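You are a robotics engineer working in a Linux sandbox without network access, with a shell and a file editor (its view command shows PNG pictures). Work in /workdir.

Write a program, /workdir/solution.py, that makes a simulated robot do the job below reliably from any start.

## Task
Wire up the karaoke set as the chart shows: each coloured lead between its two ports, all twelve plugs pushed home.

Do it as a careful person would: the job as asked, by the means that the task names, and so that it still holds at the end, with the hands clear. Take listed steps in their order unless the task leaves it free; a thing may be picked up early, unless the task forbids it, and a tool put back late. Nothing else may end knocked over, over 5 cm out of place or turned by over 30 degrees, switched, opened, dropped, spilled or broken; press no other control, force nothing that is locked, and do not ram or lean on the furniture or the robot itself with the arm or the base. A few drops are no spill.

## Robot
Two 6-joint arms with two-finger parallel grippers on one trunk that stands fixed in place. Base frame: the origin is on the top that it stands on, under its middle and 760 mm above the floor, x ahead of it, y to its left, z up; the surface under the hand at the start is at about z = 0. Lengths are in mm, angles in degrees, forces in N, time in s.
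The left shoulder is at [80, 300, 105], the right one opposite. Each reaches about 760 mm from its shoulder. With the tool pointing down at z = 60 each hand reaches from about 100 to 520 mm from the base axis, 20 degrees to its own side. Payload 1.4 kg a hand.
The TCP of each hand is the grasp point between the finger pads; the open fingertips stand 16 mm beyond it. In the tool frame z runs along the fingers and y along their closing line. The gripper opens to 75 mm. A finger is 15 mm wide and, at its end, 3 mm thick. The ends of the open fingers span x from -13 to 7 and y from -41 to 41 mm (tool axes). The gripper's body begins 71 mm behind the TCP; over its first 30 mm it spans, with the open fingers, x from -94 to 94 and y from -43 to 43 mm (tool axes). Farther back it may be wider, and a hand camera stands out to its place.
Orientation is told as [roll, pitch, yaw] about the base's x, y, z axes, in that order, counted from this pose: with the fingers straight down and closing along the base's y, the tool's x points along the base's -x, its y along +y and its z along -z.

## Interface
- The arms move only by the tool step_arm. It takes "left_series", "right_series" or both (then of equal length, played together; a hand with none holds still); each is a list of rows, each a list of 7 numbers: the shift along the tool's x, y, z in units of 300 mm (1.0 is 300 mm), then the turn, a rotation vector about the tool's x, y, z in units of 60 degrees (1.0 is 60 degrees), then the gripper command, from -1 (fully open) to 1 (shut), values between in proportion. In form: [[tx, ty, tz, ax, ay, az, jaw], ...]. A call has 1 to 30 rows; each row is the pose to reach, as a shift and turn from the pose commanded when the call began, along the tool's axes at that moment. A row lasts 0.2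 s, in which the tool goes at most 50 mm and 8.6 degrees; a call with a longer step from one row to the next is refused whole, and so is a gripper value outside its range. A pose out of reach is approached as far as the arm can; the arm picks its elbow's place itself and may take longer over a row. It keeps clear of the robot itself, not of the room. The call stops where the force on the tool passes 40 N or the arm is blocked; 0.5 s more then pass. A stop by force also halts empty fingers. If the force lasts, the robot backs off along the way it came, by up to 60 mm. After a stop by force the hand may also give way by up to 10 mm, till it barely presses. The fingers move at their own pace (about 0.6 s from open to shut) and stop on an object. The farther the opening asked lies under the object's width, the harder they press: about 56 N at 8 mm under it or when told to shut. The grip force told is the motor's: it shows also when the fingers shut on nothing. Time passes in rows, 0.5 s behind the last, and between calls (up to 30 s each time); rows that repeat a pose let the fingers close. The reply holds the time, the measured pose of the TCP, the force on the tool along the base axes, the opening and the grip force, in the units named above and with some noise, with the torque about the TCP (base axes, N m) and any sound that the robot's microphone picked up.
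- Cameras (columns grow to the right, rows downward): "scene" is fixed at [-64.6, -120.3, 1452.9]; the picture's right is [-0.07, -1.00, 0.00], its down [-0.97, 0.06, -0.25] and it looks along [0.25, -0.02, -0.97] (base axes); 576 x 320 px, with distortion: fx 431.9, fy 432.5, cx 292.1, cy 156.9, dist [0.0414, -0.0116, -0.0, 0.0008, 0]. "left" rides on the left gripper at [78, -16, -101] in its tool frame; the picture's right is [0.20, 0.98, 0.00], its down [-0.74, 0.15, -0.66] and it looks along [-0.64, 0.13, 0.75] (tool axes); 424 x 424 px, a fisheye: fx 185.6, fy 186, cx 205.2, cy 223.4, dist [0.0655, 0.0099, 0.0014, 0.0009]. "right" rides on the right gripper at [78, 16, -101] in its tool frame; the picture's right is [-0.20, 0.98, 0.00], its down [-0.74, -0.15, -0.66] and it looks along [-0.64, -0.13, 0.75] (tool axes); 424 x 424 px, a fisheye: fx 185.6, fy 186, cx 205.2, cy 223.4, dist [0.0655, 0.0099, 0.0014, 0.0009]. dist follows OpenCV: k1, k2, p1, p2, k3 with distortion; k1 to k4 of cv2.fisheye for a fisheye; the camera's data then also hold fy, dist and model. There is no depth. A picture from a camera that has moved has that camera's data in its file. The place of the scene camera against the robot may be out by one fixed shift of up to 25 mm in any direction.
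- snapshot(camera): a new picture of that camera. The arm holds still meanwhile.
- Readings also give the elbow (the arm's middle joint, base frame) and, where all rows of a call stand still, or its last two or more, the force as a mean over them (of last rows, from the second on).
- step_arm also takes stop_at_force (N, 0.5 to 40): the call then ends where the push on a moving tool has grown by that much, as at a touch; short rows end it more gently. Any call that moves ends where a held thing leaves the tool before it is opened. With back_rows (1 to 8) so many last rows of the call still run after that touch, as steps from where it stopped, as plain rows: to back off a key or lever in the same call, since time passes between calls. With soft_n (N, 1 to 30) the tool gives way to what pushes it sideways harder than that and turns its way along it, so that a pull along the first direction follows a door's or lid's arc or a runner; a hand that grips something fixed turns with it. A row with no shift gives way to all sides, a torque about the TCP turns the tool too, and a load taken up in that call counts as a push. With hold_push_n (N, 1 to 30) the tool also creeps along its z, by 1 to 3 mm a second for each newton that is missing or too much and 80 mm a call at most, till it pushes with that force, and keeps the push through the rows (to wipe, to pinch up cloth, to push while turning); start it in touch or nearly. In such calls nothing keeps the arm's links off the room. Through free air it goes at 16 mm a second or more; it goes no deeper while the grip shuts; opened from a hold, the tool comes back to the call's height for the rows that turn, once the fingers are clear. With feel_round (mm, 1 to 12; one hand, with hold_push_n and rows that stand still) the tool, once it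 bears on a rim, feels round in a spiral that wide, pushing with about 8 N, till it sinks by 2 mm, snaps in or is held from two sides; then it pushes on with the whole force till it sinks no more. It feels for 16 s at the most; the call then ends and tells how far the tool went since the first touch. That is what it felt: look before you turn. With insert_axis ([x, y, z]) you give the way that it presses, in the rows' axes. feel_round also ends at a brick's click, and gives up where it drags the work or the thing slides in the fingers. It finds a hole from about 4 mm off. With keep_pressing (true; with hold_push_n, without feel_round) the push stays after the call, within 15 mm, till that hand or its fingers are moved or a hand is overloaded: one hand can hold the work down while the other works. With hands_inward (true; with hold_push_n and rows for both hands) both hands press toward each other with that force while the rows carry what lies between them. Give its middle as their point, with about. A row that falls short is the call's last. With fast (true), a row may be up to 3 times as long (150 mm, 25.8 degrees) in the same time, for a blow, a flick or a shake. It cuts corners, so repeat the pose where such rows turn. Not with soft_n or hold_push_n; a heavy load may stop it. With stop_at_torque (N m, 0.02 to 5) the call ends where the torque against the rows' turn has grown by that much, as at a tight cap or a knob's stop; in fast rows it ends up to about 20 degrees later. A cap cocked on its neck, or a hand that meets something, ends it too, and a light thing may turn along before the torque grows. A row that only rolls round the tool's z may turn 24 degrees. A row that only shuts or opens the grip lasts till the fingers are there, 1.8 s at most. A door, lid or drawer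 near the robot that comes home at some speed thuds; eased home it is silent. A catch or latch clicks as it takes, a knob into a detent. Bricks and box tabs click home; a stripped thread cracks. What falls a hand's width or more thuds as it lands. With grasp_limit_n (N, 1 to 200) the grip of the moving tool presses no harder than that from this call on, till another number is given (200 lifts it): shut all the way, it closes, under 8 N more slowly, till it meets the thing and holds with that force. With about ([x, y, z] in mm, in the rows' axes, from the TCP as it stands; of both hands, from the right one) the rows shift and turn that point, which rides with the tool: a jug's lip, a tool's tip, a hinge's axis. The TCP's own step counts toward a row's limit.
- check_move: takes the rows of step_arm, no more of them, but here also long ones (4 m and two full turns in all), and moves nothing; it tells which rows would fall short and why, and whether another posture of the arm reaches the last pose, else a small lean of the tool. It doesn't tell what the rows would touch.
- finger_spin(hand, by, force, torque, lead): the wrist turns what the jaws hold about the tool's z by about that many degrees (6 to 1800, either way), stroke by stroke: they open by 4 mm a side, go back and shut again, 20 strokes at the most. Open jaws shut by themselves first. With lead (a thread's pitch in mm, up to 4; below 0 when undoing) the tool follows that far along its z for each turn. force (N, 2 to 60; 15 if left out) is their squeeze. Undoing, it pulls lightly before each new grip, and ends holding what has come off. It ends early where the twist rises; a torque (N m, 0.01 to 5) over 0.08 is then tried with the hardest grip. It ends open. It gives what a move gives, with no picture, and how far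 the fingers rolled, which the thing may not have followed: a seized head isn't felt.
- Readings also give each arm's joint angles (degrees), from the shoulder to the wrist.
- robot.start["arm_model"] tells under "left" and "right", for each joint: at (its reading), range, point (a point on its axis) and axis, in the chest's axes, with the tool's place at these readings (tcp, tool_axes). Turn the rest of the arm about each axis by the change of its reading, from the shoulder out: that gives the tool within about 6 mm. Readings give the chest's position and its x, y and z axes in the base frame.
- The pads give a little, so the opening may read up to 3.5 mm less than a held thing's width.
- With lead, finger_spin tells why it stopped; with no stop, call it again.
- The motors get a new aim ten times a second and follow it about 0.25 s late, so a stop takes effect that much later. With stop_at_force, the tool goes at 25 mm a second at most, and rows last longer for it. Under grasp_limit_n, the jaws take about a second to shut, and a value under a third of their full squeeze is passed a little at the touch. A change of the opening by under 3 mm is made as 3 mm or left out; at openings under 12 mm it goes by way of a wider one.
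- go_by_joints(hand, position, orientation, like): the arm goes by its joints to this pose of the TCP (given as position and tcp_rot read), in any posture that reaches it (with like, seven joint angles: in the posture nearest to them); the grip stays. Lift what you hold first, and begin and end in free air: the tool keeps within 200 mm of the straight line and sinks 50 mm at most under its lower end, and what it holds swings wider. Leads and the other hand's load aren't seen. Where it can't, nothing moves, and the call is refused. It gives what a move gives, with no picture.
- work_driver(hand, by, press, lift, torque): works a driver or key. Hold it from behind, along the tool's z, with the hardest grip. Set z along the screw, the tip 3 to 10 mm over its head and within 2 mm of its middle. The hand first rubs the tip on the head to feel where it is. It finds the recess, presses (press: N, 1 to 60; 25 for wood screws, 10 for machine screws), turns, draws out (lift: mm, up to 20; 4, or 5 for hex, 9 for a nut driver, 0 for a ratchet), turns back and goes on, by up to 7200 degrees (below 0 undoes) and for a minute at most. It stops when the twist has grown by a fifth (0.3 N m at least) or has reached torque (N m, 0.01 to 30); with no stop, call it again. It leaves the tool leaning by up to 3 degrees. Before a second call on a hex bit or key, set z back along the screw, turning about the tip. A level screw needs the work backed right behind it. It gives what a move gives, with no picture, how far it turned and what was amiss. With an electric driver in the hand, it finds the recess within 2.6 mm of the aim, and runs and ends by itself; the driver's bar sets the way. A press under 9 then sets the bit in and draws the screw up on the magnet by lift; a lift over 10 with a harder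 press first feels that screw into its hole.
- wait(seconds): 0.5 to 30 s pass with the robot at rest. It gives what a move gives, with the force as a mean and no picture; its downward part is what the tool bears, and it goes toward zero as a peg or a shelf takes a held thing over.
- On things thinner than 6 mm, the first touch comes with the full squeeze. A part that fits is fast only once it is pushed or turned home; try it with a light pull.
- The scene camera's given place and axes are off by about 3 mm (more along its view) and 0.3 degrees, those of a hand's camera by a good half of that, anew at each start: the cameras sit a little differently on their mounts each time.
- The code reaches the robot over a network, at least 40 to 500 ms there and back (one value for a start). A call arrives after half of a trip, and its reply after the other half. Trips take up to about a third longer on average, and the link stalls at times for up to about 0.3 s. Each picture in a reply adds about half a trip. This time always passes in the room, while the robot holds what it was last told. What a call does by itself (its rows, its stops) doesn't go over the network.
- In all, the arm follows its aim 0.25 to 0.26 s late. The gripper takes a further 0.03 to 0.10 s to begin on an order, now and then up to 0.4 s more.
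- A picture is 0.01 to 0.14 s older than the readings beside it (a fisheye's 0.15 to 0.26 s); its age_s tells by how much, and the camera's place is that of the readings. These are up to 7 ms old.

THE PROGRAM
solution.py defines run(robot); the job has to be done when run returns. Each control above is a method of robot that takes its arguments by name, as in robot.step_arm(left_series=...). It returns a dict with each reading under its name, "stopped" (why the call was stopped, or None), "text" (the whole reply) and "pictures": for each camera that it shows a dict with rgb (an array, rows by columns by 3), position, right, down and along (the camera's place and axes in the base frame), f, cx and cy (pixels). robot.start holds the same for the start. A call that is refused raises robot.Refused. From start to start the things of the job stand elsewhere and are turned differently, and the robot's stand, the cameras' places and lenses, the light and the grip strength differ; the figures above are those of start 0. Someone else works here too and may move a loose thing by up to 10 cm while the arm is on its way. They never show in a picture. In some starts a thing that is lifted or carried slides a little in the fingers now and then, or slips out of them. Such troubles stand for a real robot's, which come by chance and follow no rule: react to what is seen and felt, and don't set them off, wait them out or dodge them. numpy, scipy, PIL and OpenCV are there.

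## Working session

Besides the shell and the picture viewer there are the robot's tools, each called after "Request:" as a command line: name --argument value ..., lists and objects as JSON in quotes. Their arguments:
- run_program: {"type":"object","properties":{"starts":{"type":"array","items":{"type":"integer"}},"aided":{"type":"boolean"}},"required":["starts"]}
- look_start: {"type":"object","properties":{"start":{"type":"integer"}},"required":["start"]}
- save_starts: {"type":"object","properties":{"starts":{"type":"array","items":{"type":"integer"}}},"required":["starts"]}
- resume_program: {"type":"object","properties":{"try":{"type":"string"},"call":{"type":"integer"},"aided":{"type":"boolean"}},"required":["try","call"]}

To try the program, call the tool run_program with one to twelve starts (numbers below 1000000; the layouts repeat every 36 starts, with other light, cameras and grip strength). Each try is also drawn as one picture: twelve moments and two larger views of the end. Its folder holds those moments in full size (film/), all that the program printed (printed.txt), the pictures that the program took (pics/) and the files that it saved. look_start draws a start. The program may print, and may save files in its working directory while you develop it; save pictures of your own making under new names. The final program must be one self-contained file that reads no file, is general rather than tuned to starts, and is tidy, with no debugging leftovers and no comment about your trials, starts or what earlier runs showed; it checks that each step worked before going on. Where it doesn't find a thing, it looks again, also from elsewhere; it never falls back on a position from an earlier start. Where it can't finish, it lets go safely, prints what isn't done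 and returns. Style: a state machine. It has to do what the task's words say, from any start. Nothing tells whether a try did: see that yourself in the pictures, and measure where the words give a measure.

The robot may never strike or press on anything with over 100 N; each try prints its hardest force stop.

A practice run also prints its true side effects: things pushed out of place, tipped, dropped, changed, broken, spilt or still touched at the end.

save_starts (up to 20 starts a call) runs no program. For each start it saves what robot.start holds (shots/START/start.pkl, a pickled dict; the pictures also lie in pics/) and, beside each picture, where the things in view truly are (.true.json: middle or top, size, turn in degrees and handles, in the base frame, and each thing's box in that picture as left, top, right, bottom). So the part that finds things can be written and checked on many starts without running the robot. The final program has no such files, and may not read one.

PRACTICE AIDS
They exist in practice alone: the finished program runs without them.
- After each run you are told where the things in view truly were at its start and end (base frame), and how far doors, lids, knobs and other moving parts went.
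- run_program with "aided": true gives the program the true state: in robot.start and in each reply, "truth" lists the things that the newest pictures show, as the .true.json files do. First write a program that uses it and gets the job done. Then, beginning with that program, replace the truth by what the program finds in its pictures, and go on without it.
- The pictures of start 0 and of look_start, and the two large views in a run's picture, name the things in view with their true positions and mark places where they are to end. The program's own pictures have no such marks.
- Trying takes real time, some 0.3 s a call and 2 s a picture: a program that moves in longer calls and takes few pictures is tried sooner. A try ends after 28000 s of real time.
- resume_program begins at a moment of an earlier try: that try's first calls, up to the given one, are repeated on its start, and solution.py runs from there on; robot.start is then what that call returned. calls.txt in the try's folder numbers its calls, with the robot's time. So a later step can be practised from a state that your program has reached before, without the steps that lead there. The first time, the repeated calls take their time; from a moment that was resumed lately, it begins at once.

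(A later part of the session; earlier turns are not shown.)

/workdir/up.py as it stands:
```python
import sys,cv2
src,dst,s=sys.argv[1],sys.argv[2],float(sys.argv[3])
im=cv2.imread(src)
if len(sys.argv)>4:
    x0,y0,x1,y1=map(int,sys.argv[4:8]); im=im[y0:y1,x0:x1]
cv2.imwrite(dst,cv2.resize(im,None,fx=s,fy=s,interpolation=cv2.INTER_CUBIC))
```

View /workdir/v/m0.png

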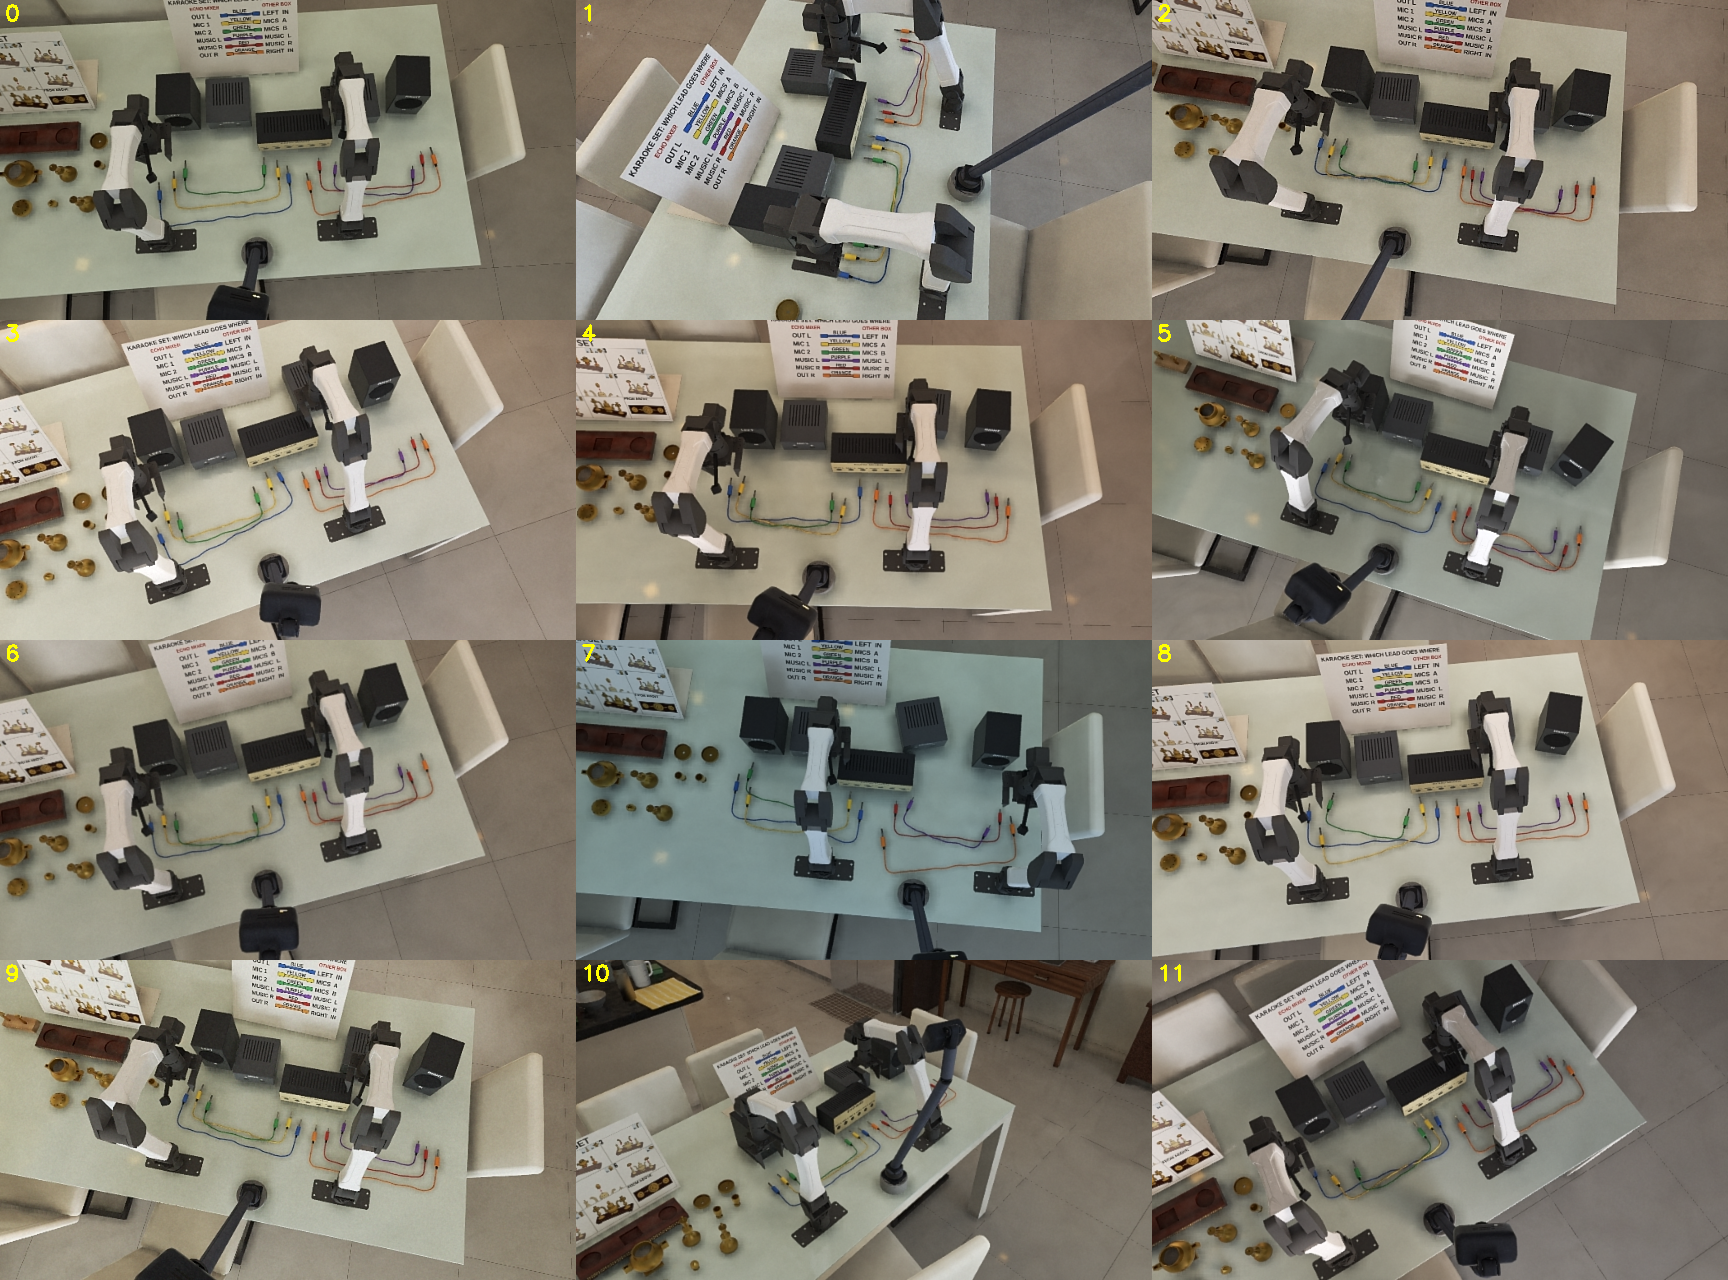

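View /workdir/v/m1.png

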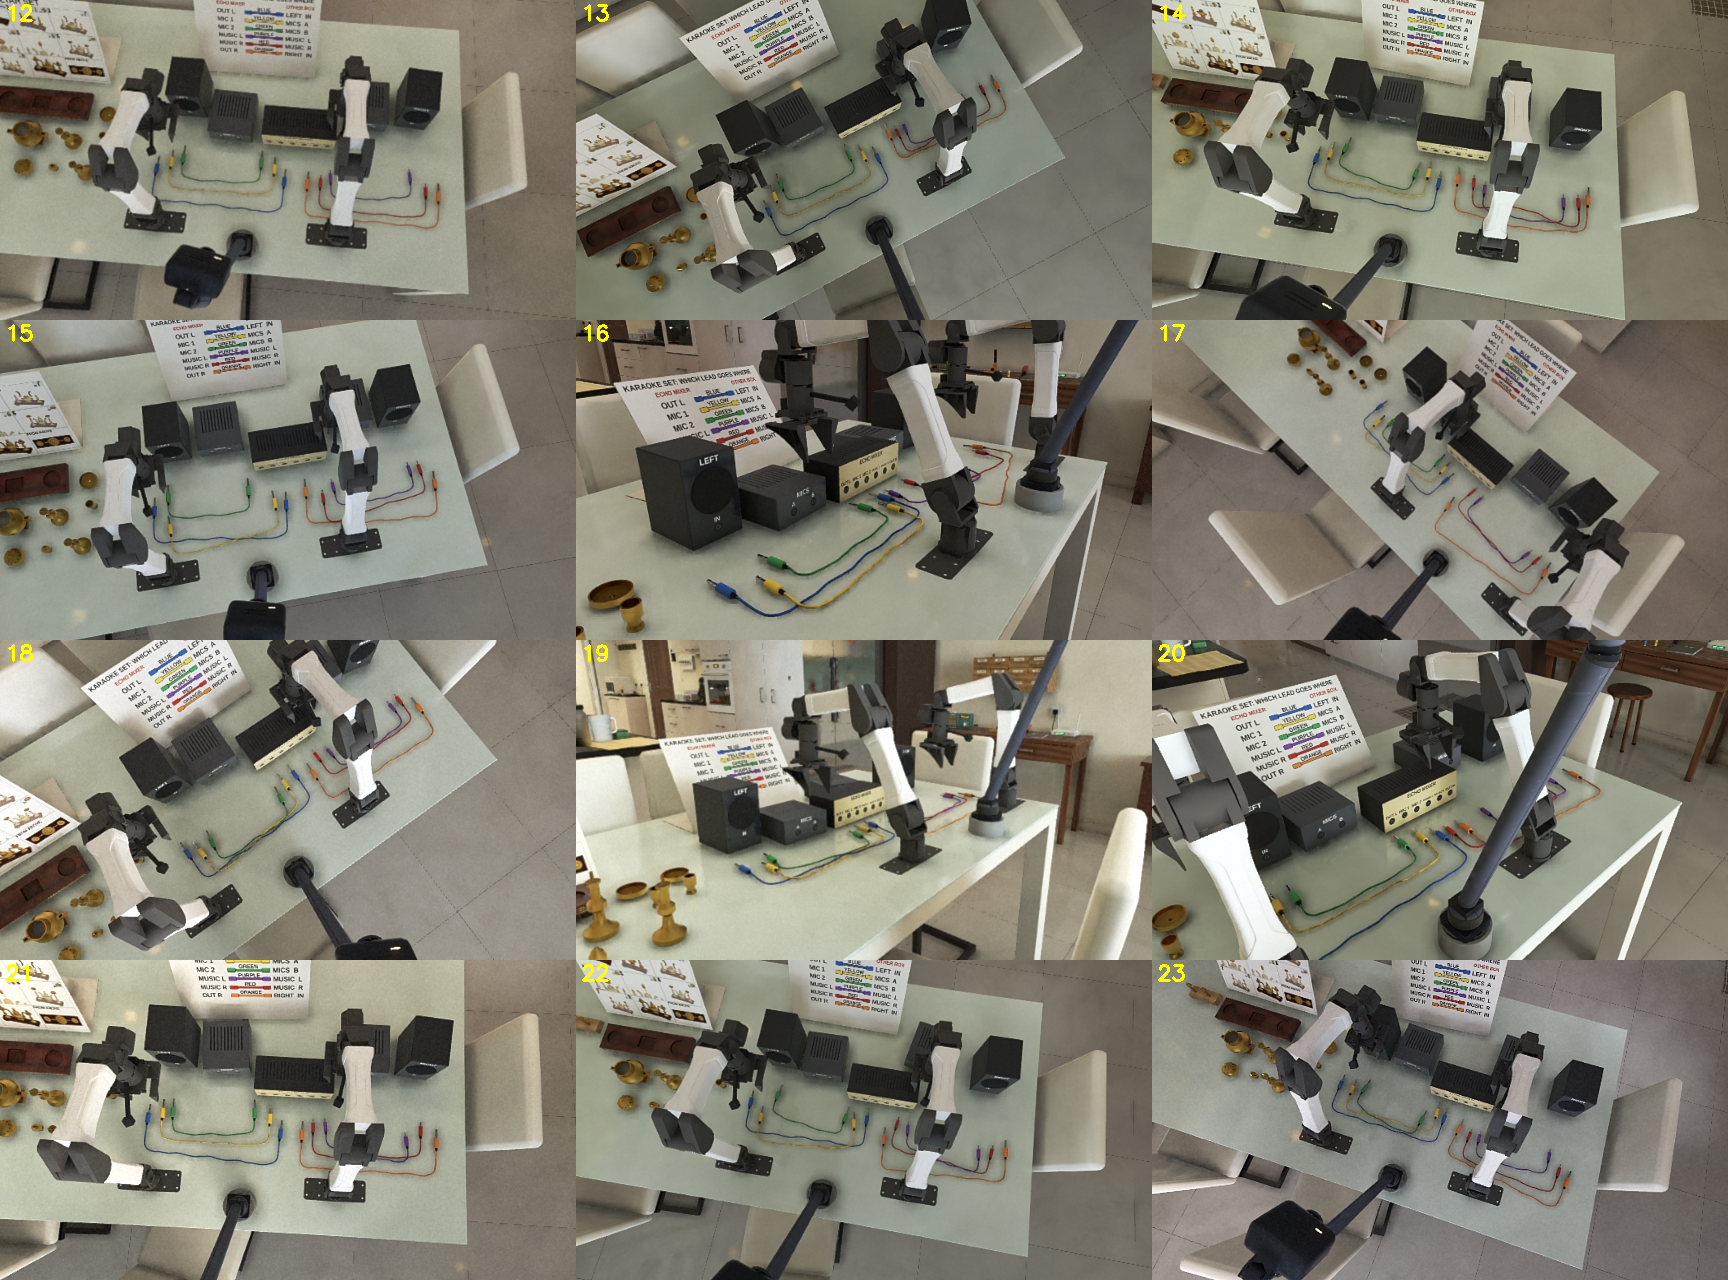

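View /workdir/v/m2.png

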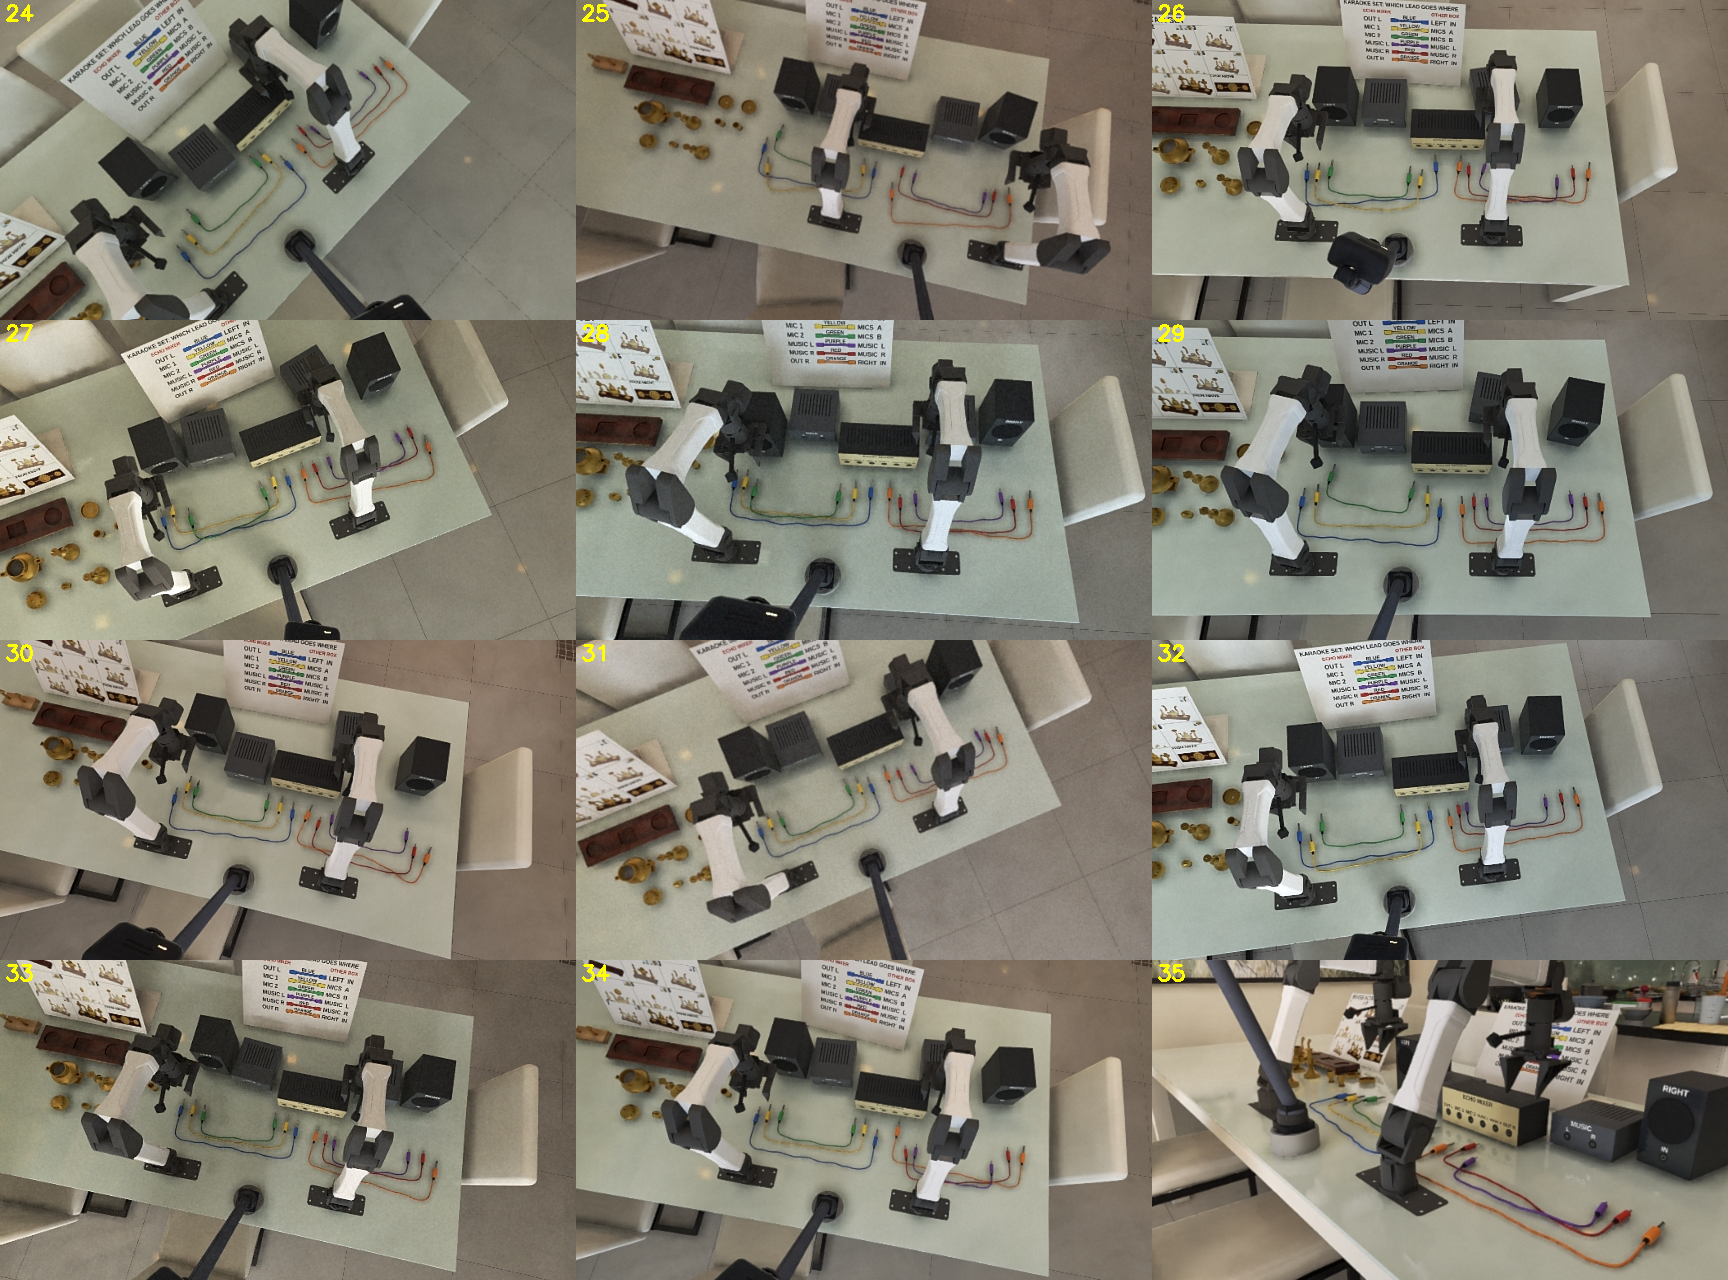

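```bash
cd /workdir; cat > st.py <<'E'
import json,pickle,numpy as np
names=set()
for s in range(36):
    t=json.load(open(f'shots/{s}/pics/000_scene.true.json'))['things']
    d=pickle.load(open(f'shots/{s}/start.pkl','rb'))
    names|={x['name'] for x in t}
    print(s,'L',np.round(d['left_position']),'R',np.round(d['right_position']),'cam',d['pictures']['scene']['position'],d['pictures']['scene']['f'],d['pictures']['left']['f'],d['pictures']['left']['rgb'].shape,d['pictures']['scene']['rgb'].shape)
    print('    ',' '.join(f"{x['name'][0]}({x['centre'][0]:.0f},{x['centre'][1]:.0f},{x['centre'][2]:.0f};{x['yaw']:.0f})" for x in t if 'plug' in x['name']))
print(names)
E
python3 st.py
```

```text
0 L [305. 297. 128.] R [ 397. -296.  122.] cam [ -64.6 -120.3 1452.9] 431.9 185.6 (424, 424, 3) (320, 576, 3)
     b(253,-116,8;-86) b(224,323,8;-86) y(275,-81,8;-88) y(259,274,8;-88) g(288,-34,8;-91) g(294,236,8;-91) p(265,-278,6;-100) p(232,-541,7;-97) r(282,-225,6;-90) r(282,-580,6;-90)
1 L [304. 297. 134.] R [ 397. -297.  122.] cam [221.2 440.6 938.2] 330.1 185.6 (424, 424, 3) (320, 576, 3)
     b(289,-116,8;-93) b(312,323,8;-93) y(296,-80,8;-91) y(303,275,7;-89) g(283,-34,7;-91) g(287,237,8;-90) p(303,-270,6;-100) p(257,-536,6;-100) r(278,-224,6;-91) r(271,-579,6;-91)
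2 L [304. 297. 128.] R [ 397. -297.  122.] cam [  65.  -154.8 1119.9] 323.2 185.6 (424, 424, 3) (320, 576, 3)
     b(292,-121,8;-95) b(302,320,8;-93) y(293,-71,8;-90) y(281,276,8;-97) g(271,-21,8;-89) g(288,235,8;-99) p(261,-255,6;-92) p(240,-525,6;-94) r(262,-222,6;-88) r(263,-577,6;-90)
3 L [305. 297. 119.] R [ 398. -297.  122.] cam [-1.6000e+02  3.0000e-01  1.4185e+03] 431.9 185.6 (424, 424, 3) (320, 576, 3)
     b(299,-116,8;-80) b(223,318,8;-80) y(290,-75,8;-90) y(290,280,8;-90) g(253,-20,8;-88) g(248,246,8;-90) p(262,-271,6;-98) p(232,-537,6;-96) r(258,-241,6;-95) r(259,-595,6;-96)
4 L [304. 297. 132.] R [ 396. -297.  122.] cam [-138.3 -145.2 1414.8] 431.9 185.6 (424, 424, 3) (320, 576, 3)
     b(298,-121,8;-90) b(295,318,8;-89) y(230,-67,8;-101) y(303,280,8;-100) g(248,-29,8;-90) g(252,235,8;-94) p(266,-280,6;-88) p(277,-550,6;-88) r(263,-224,6;-90) r(263,-579,6;-90)
5 L [388. 221. 152.] R [ 394. -297.  126.] cam [ -83.5 -228.1 1435.4] 408.0 185.6 (424, 424, 3) (320, 576, 3)
     b(238,-123,8;-92) b(257,316,8;-93) y(275,-75,8;-95) y(308,279,8;-95) g(290,-30,8;-90) g(290,240,8;-90) p(225,-274,6;-84) p(255,-542,6;-84) r(247,-232,6;-95) r(216,-585,6;-95)
6 L [304. 297. 140.] R [ 397. -297.  122.] cam [ -81.5  -47.1 1441.6] 431.9 185.6 (424, 424, 3) (320, 576, 3)
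     b(283,-108,8;-92) b(296,332,8;-91) y(286,-68,8;-94) y(309,286,8;-94) g(240,-13,8;-91) g(282,248,8;-93) p(281,-271,6;-93) p(267,-540,6;-93) r(252,-226,6;-95) r(240,-566,6;-87)
7 L [397. 296. 120.] R [ 302. -297.  126.] cam [  39.9  157.8 1472.1] 431.9 185.6 (424, 424, 3) (320, 576, 3)
     b(259,193,8;-94) b(323,630,8;-94) y(292,236,8;-91) y(279,583,8;-92) g(326,322,8;-99) g(370,589,8;-99) p(301,27,6;-111) p(227,-236,6;-117) r(282,75,6;-90) r(282,-280,6;-90)
8 L [306. 297. 119.] R [ 397. -296.  122.] cam [-152.   -90.1 1420. ] 431.9 185.6 (424, 424, 3) (320, 576, 3)
     b(288,-109,8;-90) b(324,328,8;-93) y(309,-57,7;-82) y(234,287,8;-82) g(271,-3,8;-108) g(356,254,8;-108) p(278,-256,6;-91) p(275,-526,6;-91) r(256,-216,6;-87) r(280,-570,6;-86)
9 L [305. 297. 129.] R [ 399. -297.  122.] cam [  30.8 -150.5 1102.5] 303.2 185.6 (424, 424, 3) (320, 576, 3)
     b(262,-114,8;-96) b(306,324,8;-96) y(286,-75,8;-96) y(327,277,8;-97) g(274,-28,8;-91) g(291,233,8;-95) p(298,-275,6;-96) p(271,-544,6;-96) r(256,-220,6;-90) r(255,-575,6;-90)
10 L [305. 297. 128.] R [ 397. -297.  122.] cam [-654.3  820.9 1217.8] 431.9 185.6 (424, 424, 3) (320, 576, 3)
     b(272,-118,8;-92) b(290,322,8;-92) y(289,-81,8;-92) y(300,274,8;-92) g(282,-30,8;-93) g(296,239,8;-93) p(297,-267,6;-104) p(234,-530,6;-104) r(249,-220,6;-87) r(267,-575,6;-88)
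11 L [305. 298. 124.] R [ 397. -296.  122.] cam [-134.2   57.8 1408.1] 431.9 185.6 (424, 424, 3) (320, 576, 3)
     b(294,-165,8;-95) b(352,271,8;-94) y(301,-131,7;-85) y(292,226,8;-82) g(288,-96,7;-83) g(276,150,8;-98) p(258,-322,6;-88) p(269,-592,6;-88) r(276,-270,6;-92) r(266,-625,6;-92)
12 L [306. 297. 119.] R [ 397. -296.  122.] cam [-128.4 -176.7 1435.2] 431.9 185.6 (424, 424, 3) (320, 576, 3)
     b(236,-113,8;-91) b(246,326,8;-91) y(277,-74,8;-89) y(272,281,8;-89) g(295,-28,8;-89) g(290,242,8;-89) p(255,-269,6;-84) p(282,-537,6;-84) r(234,-235,6;-90) r(235,-590,6;-90)
13 L [305. 297. 128.] R [ 393. -297.  125.] cam [ 140.6  -23.  1131.2] 305.7 185.6 (424, 424, 3) (320, 576, 3)
     b(243,-116,8;-91) b(251,324,8;-91) y(273,-73,8;-93) y(290,282,8;-93) g(299,-26,8;-94) g(316,244,8;-94) p(285,-257,6;-97) p(286,-501,6;-78) r(282,-225,6;-91) r(281,-580,6;-92)
14 L [304. 297. 139.] R [ 397. -296.  122.] cam [ -63.5 -162.8 1072. ] 319.2 185.6 (424, 424, 3) (320, 576, 3)
     b(253,-113,8;-93) b(278,327,8;-93) y(282,-72,8;-93) y(302,282,8;-93) g(275,-30,8;-102) g(329,234,8;-102) p(247,-270,7;-91) p(243,-535,6;-88) r(264,-231,6;-87) r(250,-584,6;-86)
15 L [305. 297. 130.] R [ 397. -296.  122.] cam [-100.4  -64.9 1434.6] 431.9 185.6 (424, 424, 3) (320, 576, 3)
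     b(232,-114,8;-97) b(286,323,8;-97) y(243,-75,8;-88) y(216,279,8;-88) g(301,5,8;-95) g(323,274,8;-95) p(259,-280,6;-87) p(273,-550,6;-87) r(225,-240,6;-92) r(271,-585,6;-86)
16 L [397. 297. 125.] R [ 304. -298.  126.] cam [-189.6  943.8  403.5] 426.6 185.6 (424, 424, 3) (320, 576, 3)
     b(299,194,8;-90) b(298,634,8;-90) y(249,231,8;-95) y(245,585,8;-96) g(302,265,8;-88) g(294,535,8;-88) p(286,158,6;-102) p(230,-105,7;-102) r(295,71,6;-98) r(248,-281,6;-98)
17 L [397. 296. 120.] R [ 305. -297.  126.] cam [  60.1   31.3 1109. ] 275.1 185.6 (424, 424, 3) (320, 576, 3)
     b(270,191,8;-96) b(316,628,8;-95) y(297,230,8;-88) y(256,582,8;-90) g(305,269,8;-88) g(295,539,8;-88) p(290,38,6;-98) p(257,-233,6;-102) r(300,79,6;-97) r(269,-274,6;-99)
18 L [305. 297. 128.] R [ 397. -297.  122.] cam [  64.6  -34.3 1113.1] 331.1 185.6 (424, 424, 3) (320, 576, 3)
     b(281,-175,8;-90) b(265,266,8;-89) y(273,-129,8;-90) y(240,228,8;-86) g(241,-90,8;-98) g(249,180,8;-98) p(268,-320,6;-86) p(275,-593,6;-87) r(282,-275,6;-90) r(282,-630,6;-90)
19 L [397. 297. 125.] R [ 303. -297.  126.] cam [-483.6 1158.2  457.9] 431.9 185.6 (424, 424, 3) (320, 576, 3)
     b(294,180,8;-98) b(331,619,8;-94) y(288,227,7;-91) y(288,573,8;-96) g(272,276,8;-102) g(329,540,8;-102) p(268,20,6;-89) p(273,-250,6;-91) r(282,75,6;-89) r(282,-280,6;-92)
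20 L [397. 297. 132.] R [ 396. -297.  122.] cam [-342.7  359.4  657.4] 416.4 185.6 (424, 424, 3) (320, 576, 3)
     b(261,-171,8;-90) b(259,269,8;-90) y(291,-131,8;-94) y(314,223,8;-94) g(302,-82,8;-93) g(314,187,8;-93) p(252,-330,6;-96) p(232,-598,6;-95) r(253,-202,6;-93) r(248,-552,6;-94)
21 L [305. 297. 125.] R [ 392. -297.  124.] cam [ 133.6 -139.3 1135.7] 341.3 185.6 (424, 424, 3) (320, 576, 3)
     b(242,-114,8;-94) b(271,325,8;-94) y(290,-75,8;-90) y(290,280,8;-90) g(306,-23,8;-87) g(294,247,8;-87) p(266,-260,6;-83) p(233,-527,7;-82) r(260,-220,6;-88) r(269,-574,6;-90)
22 L [305. 297. 131.] R [ 399. -297.  123.] cam [  70.5 -157.6 1120.2] 305.5 185.6 (424, 424, 3) (320, 576, 3)
     b(298,-108,8;-88) b(291,332,8;-89) y(275,-63,8;-81) y(240,282,8;-85) g(292,-29,8;-99) g(333,238,8;-99) p(280,-263,6;-86) p(237,-527,6;-84) r(294,-221,6;-98) r(246,-573,6;-98)
23 L [386. 221. 149.] R [ 397. -297.  122.] cam [  20.8 -186.  1114.3] 290.4 185.6 (424, 424, 3) (320, 576, 3)
     b(284,-107,8;-91) b(290,333,8;-91) y(299,-74,8;-89) y(285,280,8;-89) g(252,-27,8;-99) g(303,233,7;-101) p(245,-260,6;-87) p(261,-530,6;-87) r(242,-221,6;-94) r(216,-575,6;-94)
24 L [306. 297. 120.] R [ 397. -297.  122.] cam [  73.1   -5.1 1112.1] 330.5 185.6 (424, 424, 3) (320, 576, 3)
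     b(218,-160,8;-93) b(244,279,8;-93) y(288,-123,8;-87) y(269,232,8;-87) g(300,-90,8;-92) g(308,180,8;-92) p(237,-310,6;-85) p(253,-580,6;-86) r(263,-278,6;-95) r(230,-630,6;-101)
25 L [396. 297. 121.] R [ 304. -297.  126.] cam [  85.   157.8 1125.9] 291.5 185.6 (424, 424, 3) (320, 576, 3)
     b(272,192,8;-91) b(278,631,8;-91) y(275,236,8;-84) y(203,598,8;-76) g(305,321,8;-98) g(342,589,8;-98) p(280,36,6;-94) p(262,-234,6;-94) r(292,85,6;-93) r(271,-269,6;-93)
26 L [305. 297. 123.] R [ 398. -296.  127.] cam [-228.8 -144.6 1400.3] 431.9 185.6 (424, 424, 3) (320, 576, 3)
     b(300,-111,8;-85) b(258,327,8;-85) y(246,-62,8;-97) y(260,290,7;-91) g(256,-22,8;-93) g(272,247,8;-94) p(290,-277,6;-107) p(246,-523,7;-95) r(282,-225,6;-90) r(282,-580,6;-90)
27 L [304. 297. 128.] R [ 397. -297.  122.] cam [  27.8  -53.4 1463.1] 431.9 185.6 (424, 424, 3) (320, 576, 3)
     b(281,-124,8;-93) b(302,315,8;-92) y(296,-76,8;-95) y(329,278,8;-95) g(272,-31,8;-89) g(272,228,8;-95) p(285,-280,6;-95) p(277,-533,6;-85) r(282,-225,6;-89) r(280,-580,6;-91)
28 L [299. 244. 130.] R [ 396. -296.  122.] cam [ -67.2 -135.4 1068.6] 347.3 185.6 (424, 424, 3) (320, 576, 3)
     b(275,-125,8;-92) b(285,315,8;-89) y(267,-74,8;-93) y(289,281,8;-93) g(256,-24,7;-96) g(258,246,8;-95) p(253,-267,6;-86) p(272,-536,6;-86) r(238,-219,6;-89) r(251,-571,6;-88)
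29 L [388. 221. 150.] R [ 399. -297.  127.] cam [ -23.3 -135.4 1092.5] 346.6 185.6 (424, 424, 3) (320, 576, 3)
     b(228,-111,8;-94) b(262,328,8;-94) y(271,-70,8;-91) y(275,285,8;-91) g(288,-19,8;-102) g(344,245,8;-102) p(254,-260,6;-87) p(266,-530,6;-87) r(256,-220,6;-90) r(258,-575,6;-90)
30 L [307. 297. 118.] R [ 396. -296.  122.] cam [  -4.7 -173.4 1100.2] 304.4 185.6 (424, 424, 3) (320, 576, 3)
     b(276,-124,8;-85) b(235,314,8;-85) y(290,-75,8;-90) y(290,280,8;-90) g(288,-24,8;-88) g(280,246,8;-88) p(282,-270,6;-90) p(282,-540,6;-90) r(253,-225,6;-97) r(232,-573,6;-95)
31 L [304. 298. 140.] R [ 396. -297.  122.] cam [ 186.8  -78.9 1139.1] 302.6 185.6 (424, 424, 3) (320, 576, 3)
     b(261,-106,8;-91) b(271,334,8;-91) y(278,-65,8;-92) y(289,289,8;-92) g(290,-23,8;-87) g(278,247,8;-87) p(257,-276,6;-85) p(279,-545,6;-85) r(261,-221,6;-90) r(259,-576,6;-90)
32 L [305. 297. 130.] R [ 396. -296.  122.] cam [ -59.4 -105.8 1446.4] 431.9 185.6 (424, 424, 3) (320, 576, 3)
     b(282,-127,8;-89) b(264,312,8;-88) y(249,-81,8;-85) y(224,273,8;-85) g(287,-33,8;-90) g(288,237,8;-90) p(288,-256,6;-93) p(272,-526,6;-93) r(282,-227,6;-90) r(282,-582,6;-90)
33 L [304. 297. 140.] R [ 396. -297.  122.] cam [  44.9 -160.1 1115. ] 301.7 185.6 (424, 424, 3) (320, 576, 3)
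     b(279,-111,8;-89) b(274,329,8;-89) y(293,-71,8;-89) y(284,284,8;-89) g(294,-27,8;-84) g(269,242,8;-85) p(256,-259,6;-88) p(265,-529,6;-88) r(269,-225,6;-90) r(270,-580,6;-90)
34 L [306. 297. 120.] R [ 397. -296.  122.] cam [-5.0000e-01 -1.5330e+02  1.1017e+03] 311.5 185.6 (424, 424, 3) (320, 576, 3)
     b(256,-118,8;-91) b(267,322,8;-91) y(293,-71,8;-88) y(283,284,8;-88) g(286,-33,8;-91) g(289,237,8;-91) p(235,-263,7;-92) p(223,-527,8;-87) r(224,-230,6;-78) r(279,-582,6;-82)
35 L [396. 297. 139.] R [ 397. -297.  122.] cam [-321.5 -883.6  379.8] 430.9 185.6 (424, 424, 3) (320, 576, 3)
     b(215,-166,8;-97) b(269,270,8;-97) y(273,-125,8;-91) y(278,230,8;-91) g(278,-82,8;-99) g(320,185,8;-99) p(223,-314,6;-77) p(259,-580,6;-77) r(279,-259,6;-91) r(263,-613,6;-91)
{'red lead', 'orange lead', 'green lead', 'yellow lead', 'purple lead', 'blue plug', 'blue lead', 'red plug', 'purple plug', 'yellow plug', 'green plug'}
```

```bash
cd /workdir; python3 up.py shots/35/pics/000_scene.png v/a.png 3; python3 up.py shots/16/pics/000_scene.png v/b.png 3; python3 up.py shots/20/pics/000_scene.png v/c.png 3
```

```text
(no output)
```

View /workdir/v/a.png

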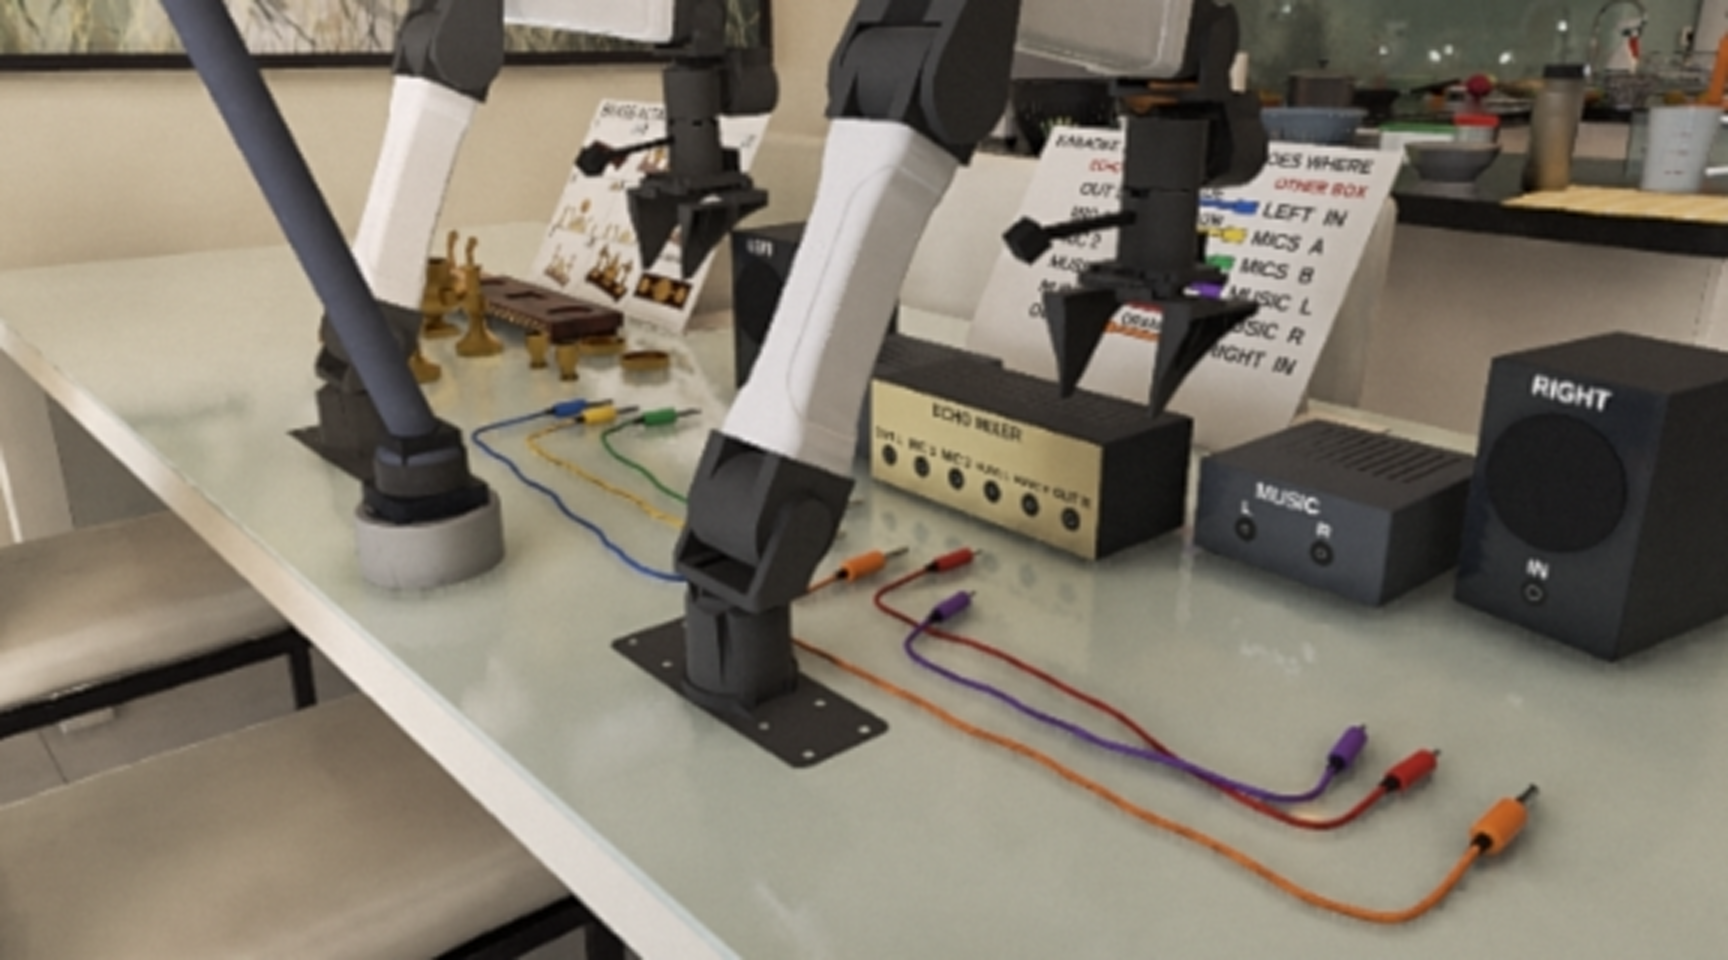

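View /workdir/v/b.png

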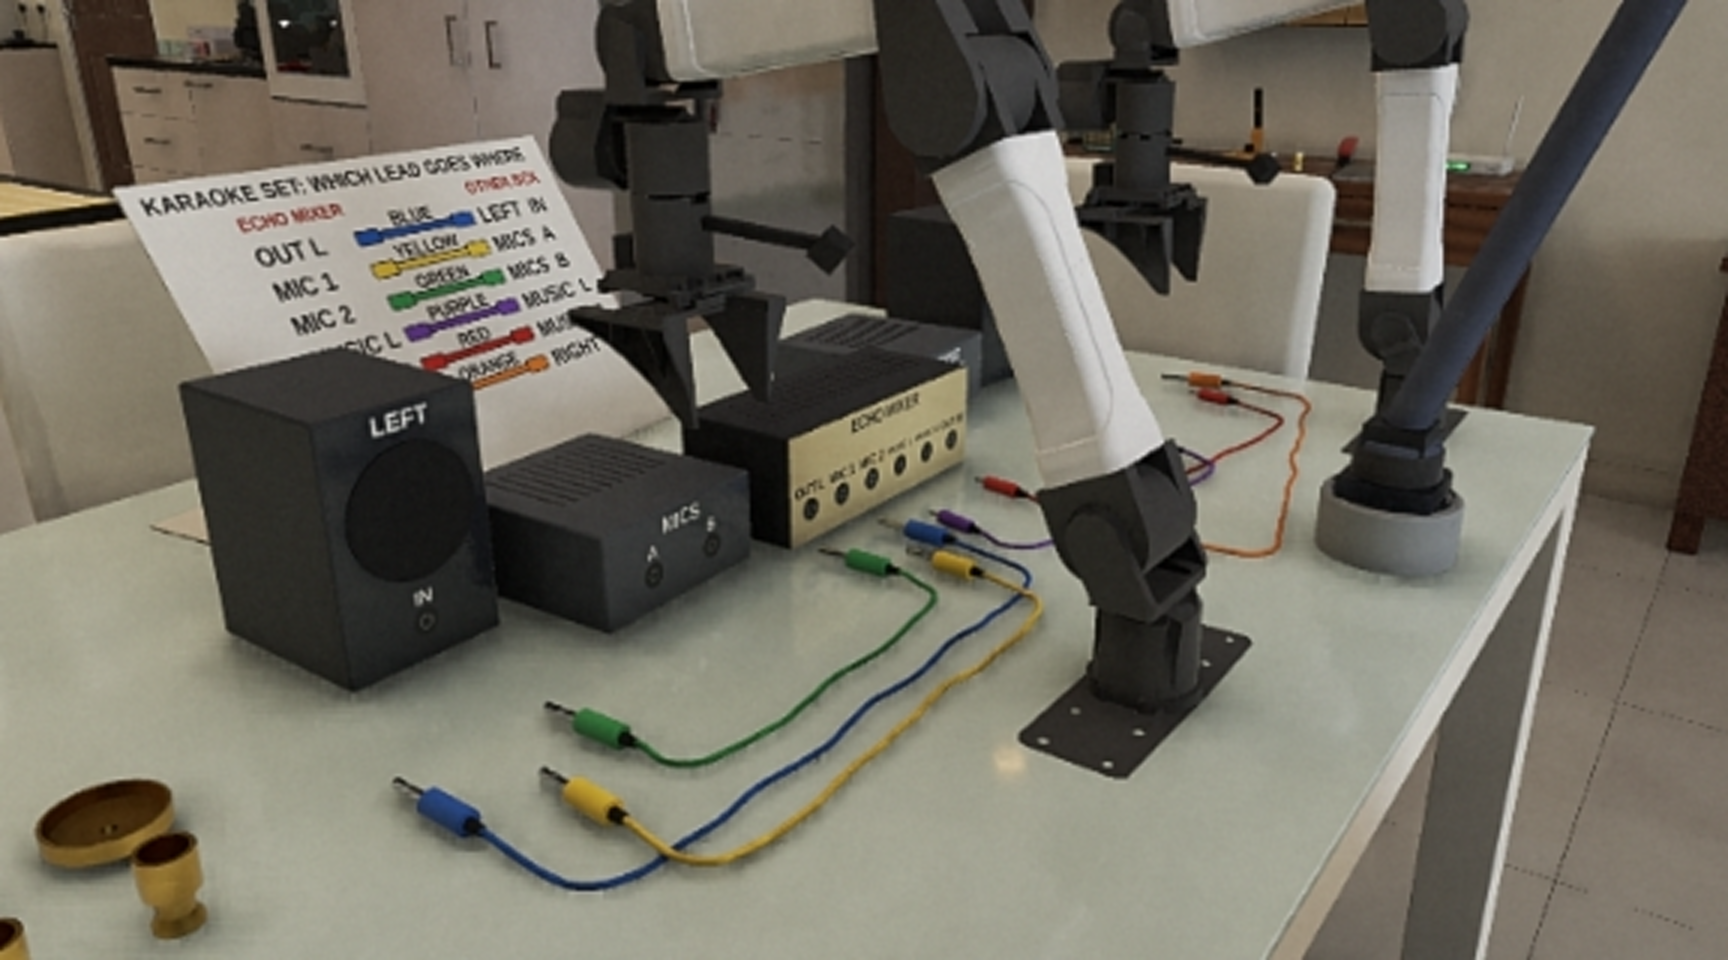

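```bash
cd /workdir; cat > xlib.py <<'E'
import numpy as np, pickle, math
from scipy.spatial.transform import Rotation as Rot
R0=np.diag([-1.,1,-1])
def rpy(r,p,y): return Rot.from_euler('xyz',[r,p,y],degrees=True).as_matrix()@R0
def torpy(R): return Rot.from_matrix(R@R0).as_euler('xyz',degrees=True)
LOG=[]
class X:
    def __init__(s,robot):
        s.r=robot; s.last=robot.start; s.jaw={'left':-1.,'right':-1.}; s.n=0
        LOG.append(('start',{},robot.start))
    def call(s,name,**k):
        o=getattr(s.r,name)(**k); s.n+=1
        LOG.append((name,k,o))
        if 'left_position' in o: s.last=o
        return o
    def pose(s,h): return np.array(s.last[h+'_position'],float),rpy(*s.last[h+'_tcp_rot'])
    def rows(s,h,dp,dR,mm=40,deg=7,hold=0,n=None):
        p,R=s.pose(h)
        t=R.T@dp; w=R.T@Rot.from_matrix(dR).as_rotvec(degrees=True)
        n=n or max(1,math.ceil(np.linalg.norm(t)/mm),math.ceil(np.linalg.norm(w)/deg))
        return [[*map(float,t*k/n/300),*map(float,w*k/n/60),s.jaw[h]] for k in list(range(1,n+1))+[n]*hold]
    def shift(s,h,dp,dR=np.eye(3),mm=40,deg=7,hold=0,**k):
        return s.call('step_arm',**{h+'_series':s.rows(h,np.array(dp,float),dR,mm,deg,hold)},**k)
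    def goto(s,h,p,R,it=1,mm=40,v=True,**k):
        for i in range(it):
            p0,Rn=s.pose(h)
            o=s.shift(h,np.array(p)-p0,R@Rn.T,mm=mm,**k)
            p1,R1=s.pose(h)
            if v: print(s.n,h,'goto',np.round(p,1),'err',np.round(p1-p,1),np.round(Rot.from_matrix(R1@R.T).as_rotvec(degrees=True),1),'F',o[h+'_wrist_force'],o['stopped'],'t',o['clock'])
        return o
    def grip(s,h,w,**k):
        s.jaw[h]=float(1-2*w/75)
        return s.call('step_arm',**{h+'_series':[[0,0,0,0,0,0,s.jaw[h]]]},**k)
    def snap(s,c): return s.call('snapshot',camera=c)
    def save(s): pickle.dump(LOG,open('log.pkl','wb'))
E
cat > mk.sh <<'E'
#!/bin/bash
cat xlib.py $1 > solution.py
E
chmod +x mk.sh
cat > e1.py <<'E'
def run(robot):
    x=X(robot)
    try:
        o=x.goto('left',[305,297,160],rpy(0,-30,0))
        print(o['text']); print(o.keys(), o['pictures'].keys())
        x.goto('right',[305,-297,160],rpy(0,-30,0))
        o=x.snap('scene'); print(o['text']); print(o.keys())
        for p in ([350,260,120],[350,260,60],[400,260,50],[380,160,60],[380,70,60],[400,70,50],[330,160,150]):
            x.goto('left',p,rpy(0,-30,0),it=2); x.snap('left')
        for p in ([300,-150,120],[310,-150,60],[310,-100,60],[310,-200,60],[360,-370,70],[410,-370,50],[400,-470,60],[400,-570,60],[420,-570,50]):
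            x.goto('right',p,rpy(0,-30,0),it=2); x.snap('right')
        x.snap('scene')
    finally: x.save()
E
./mk.sh e1.py
```

```text
(no output)
```

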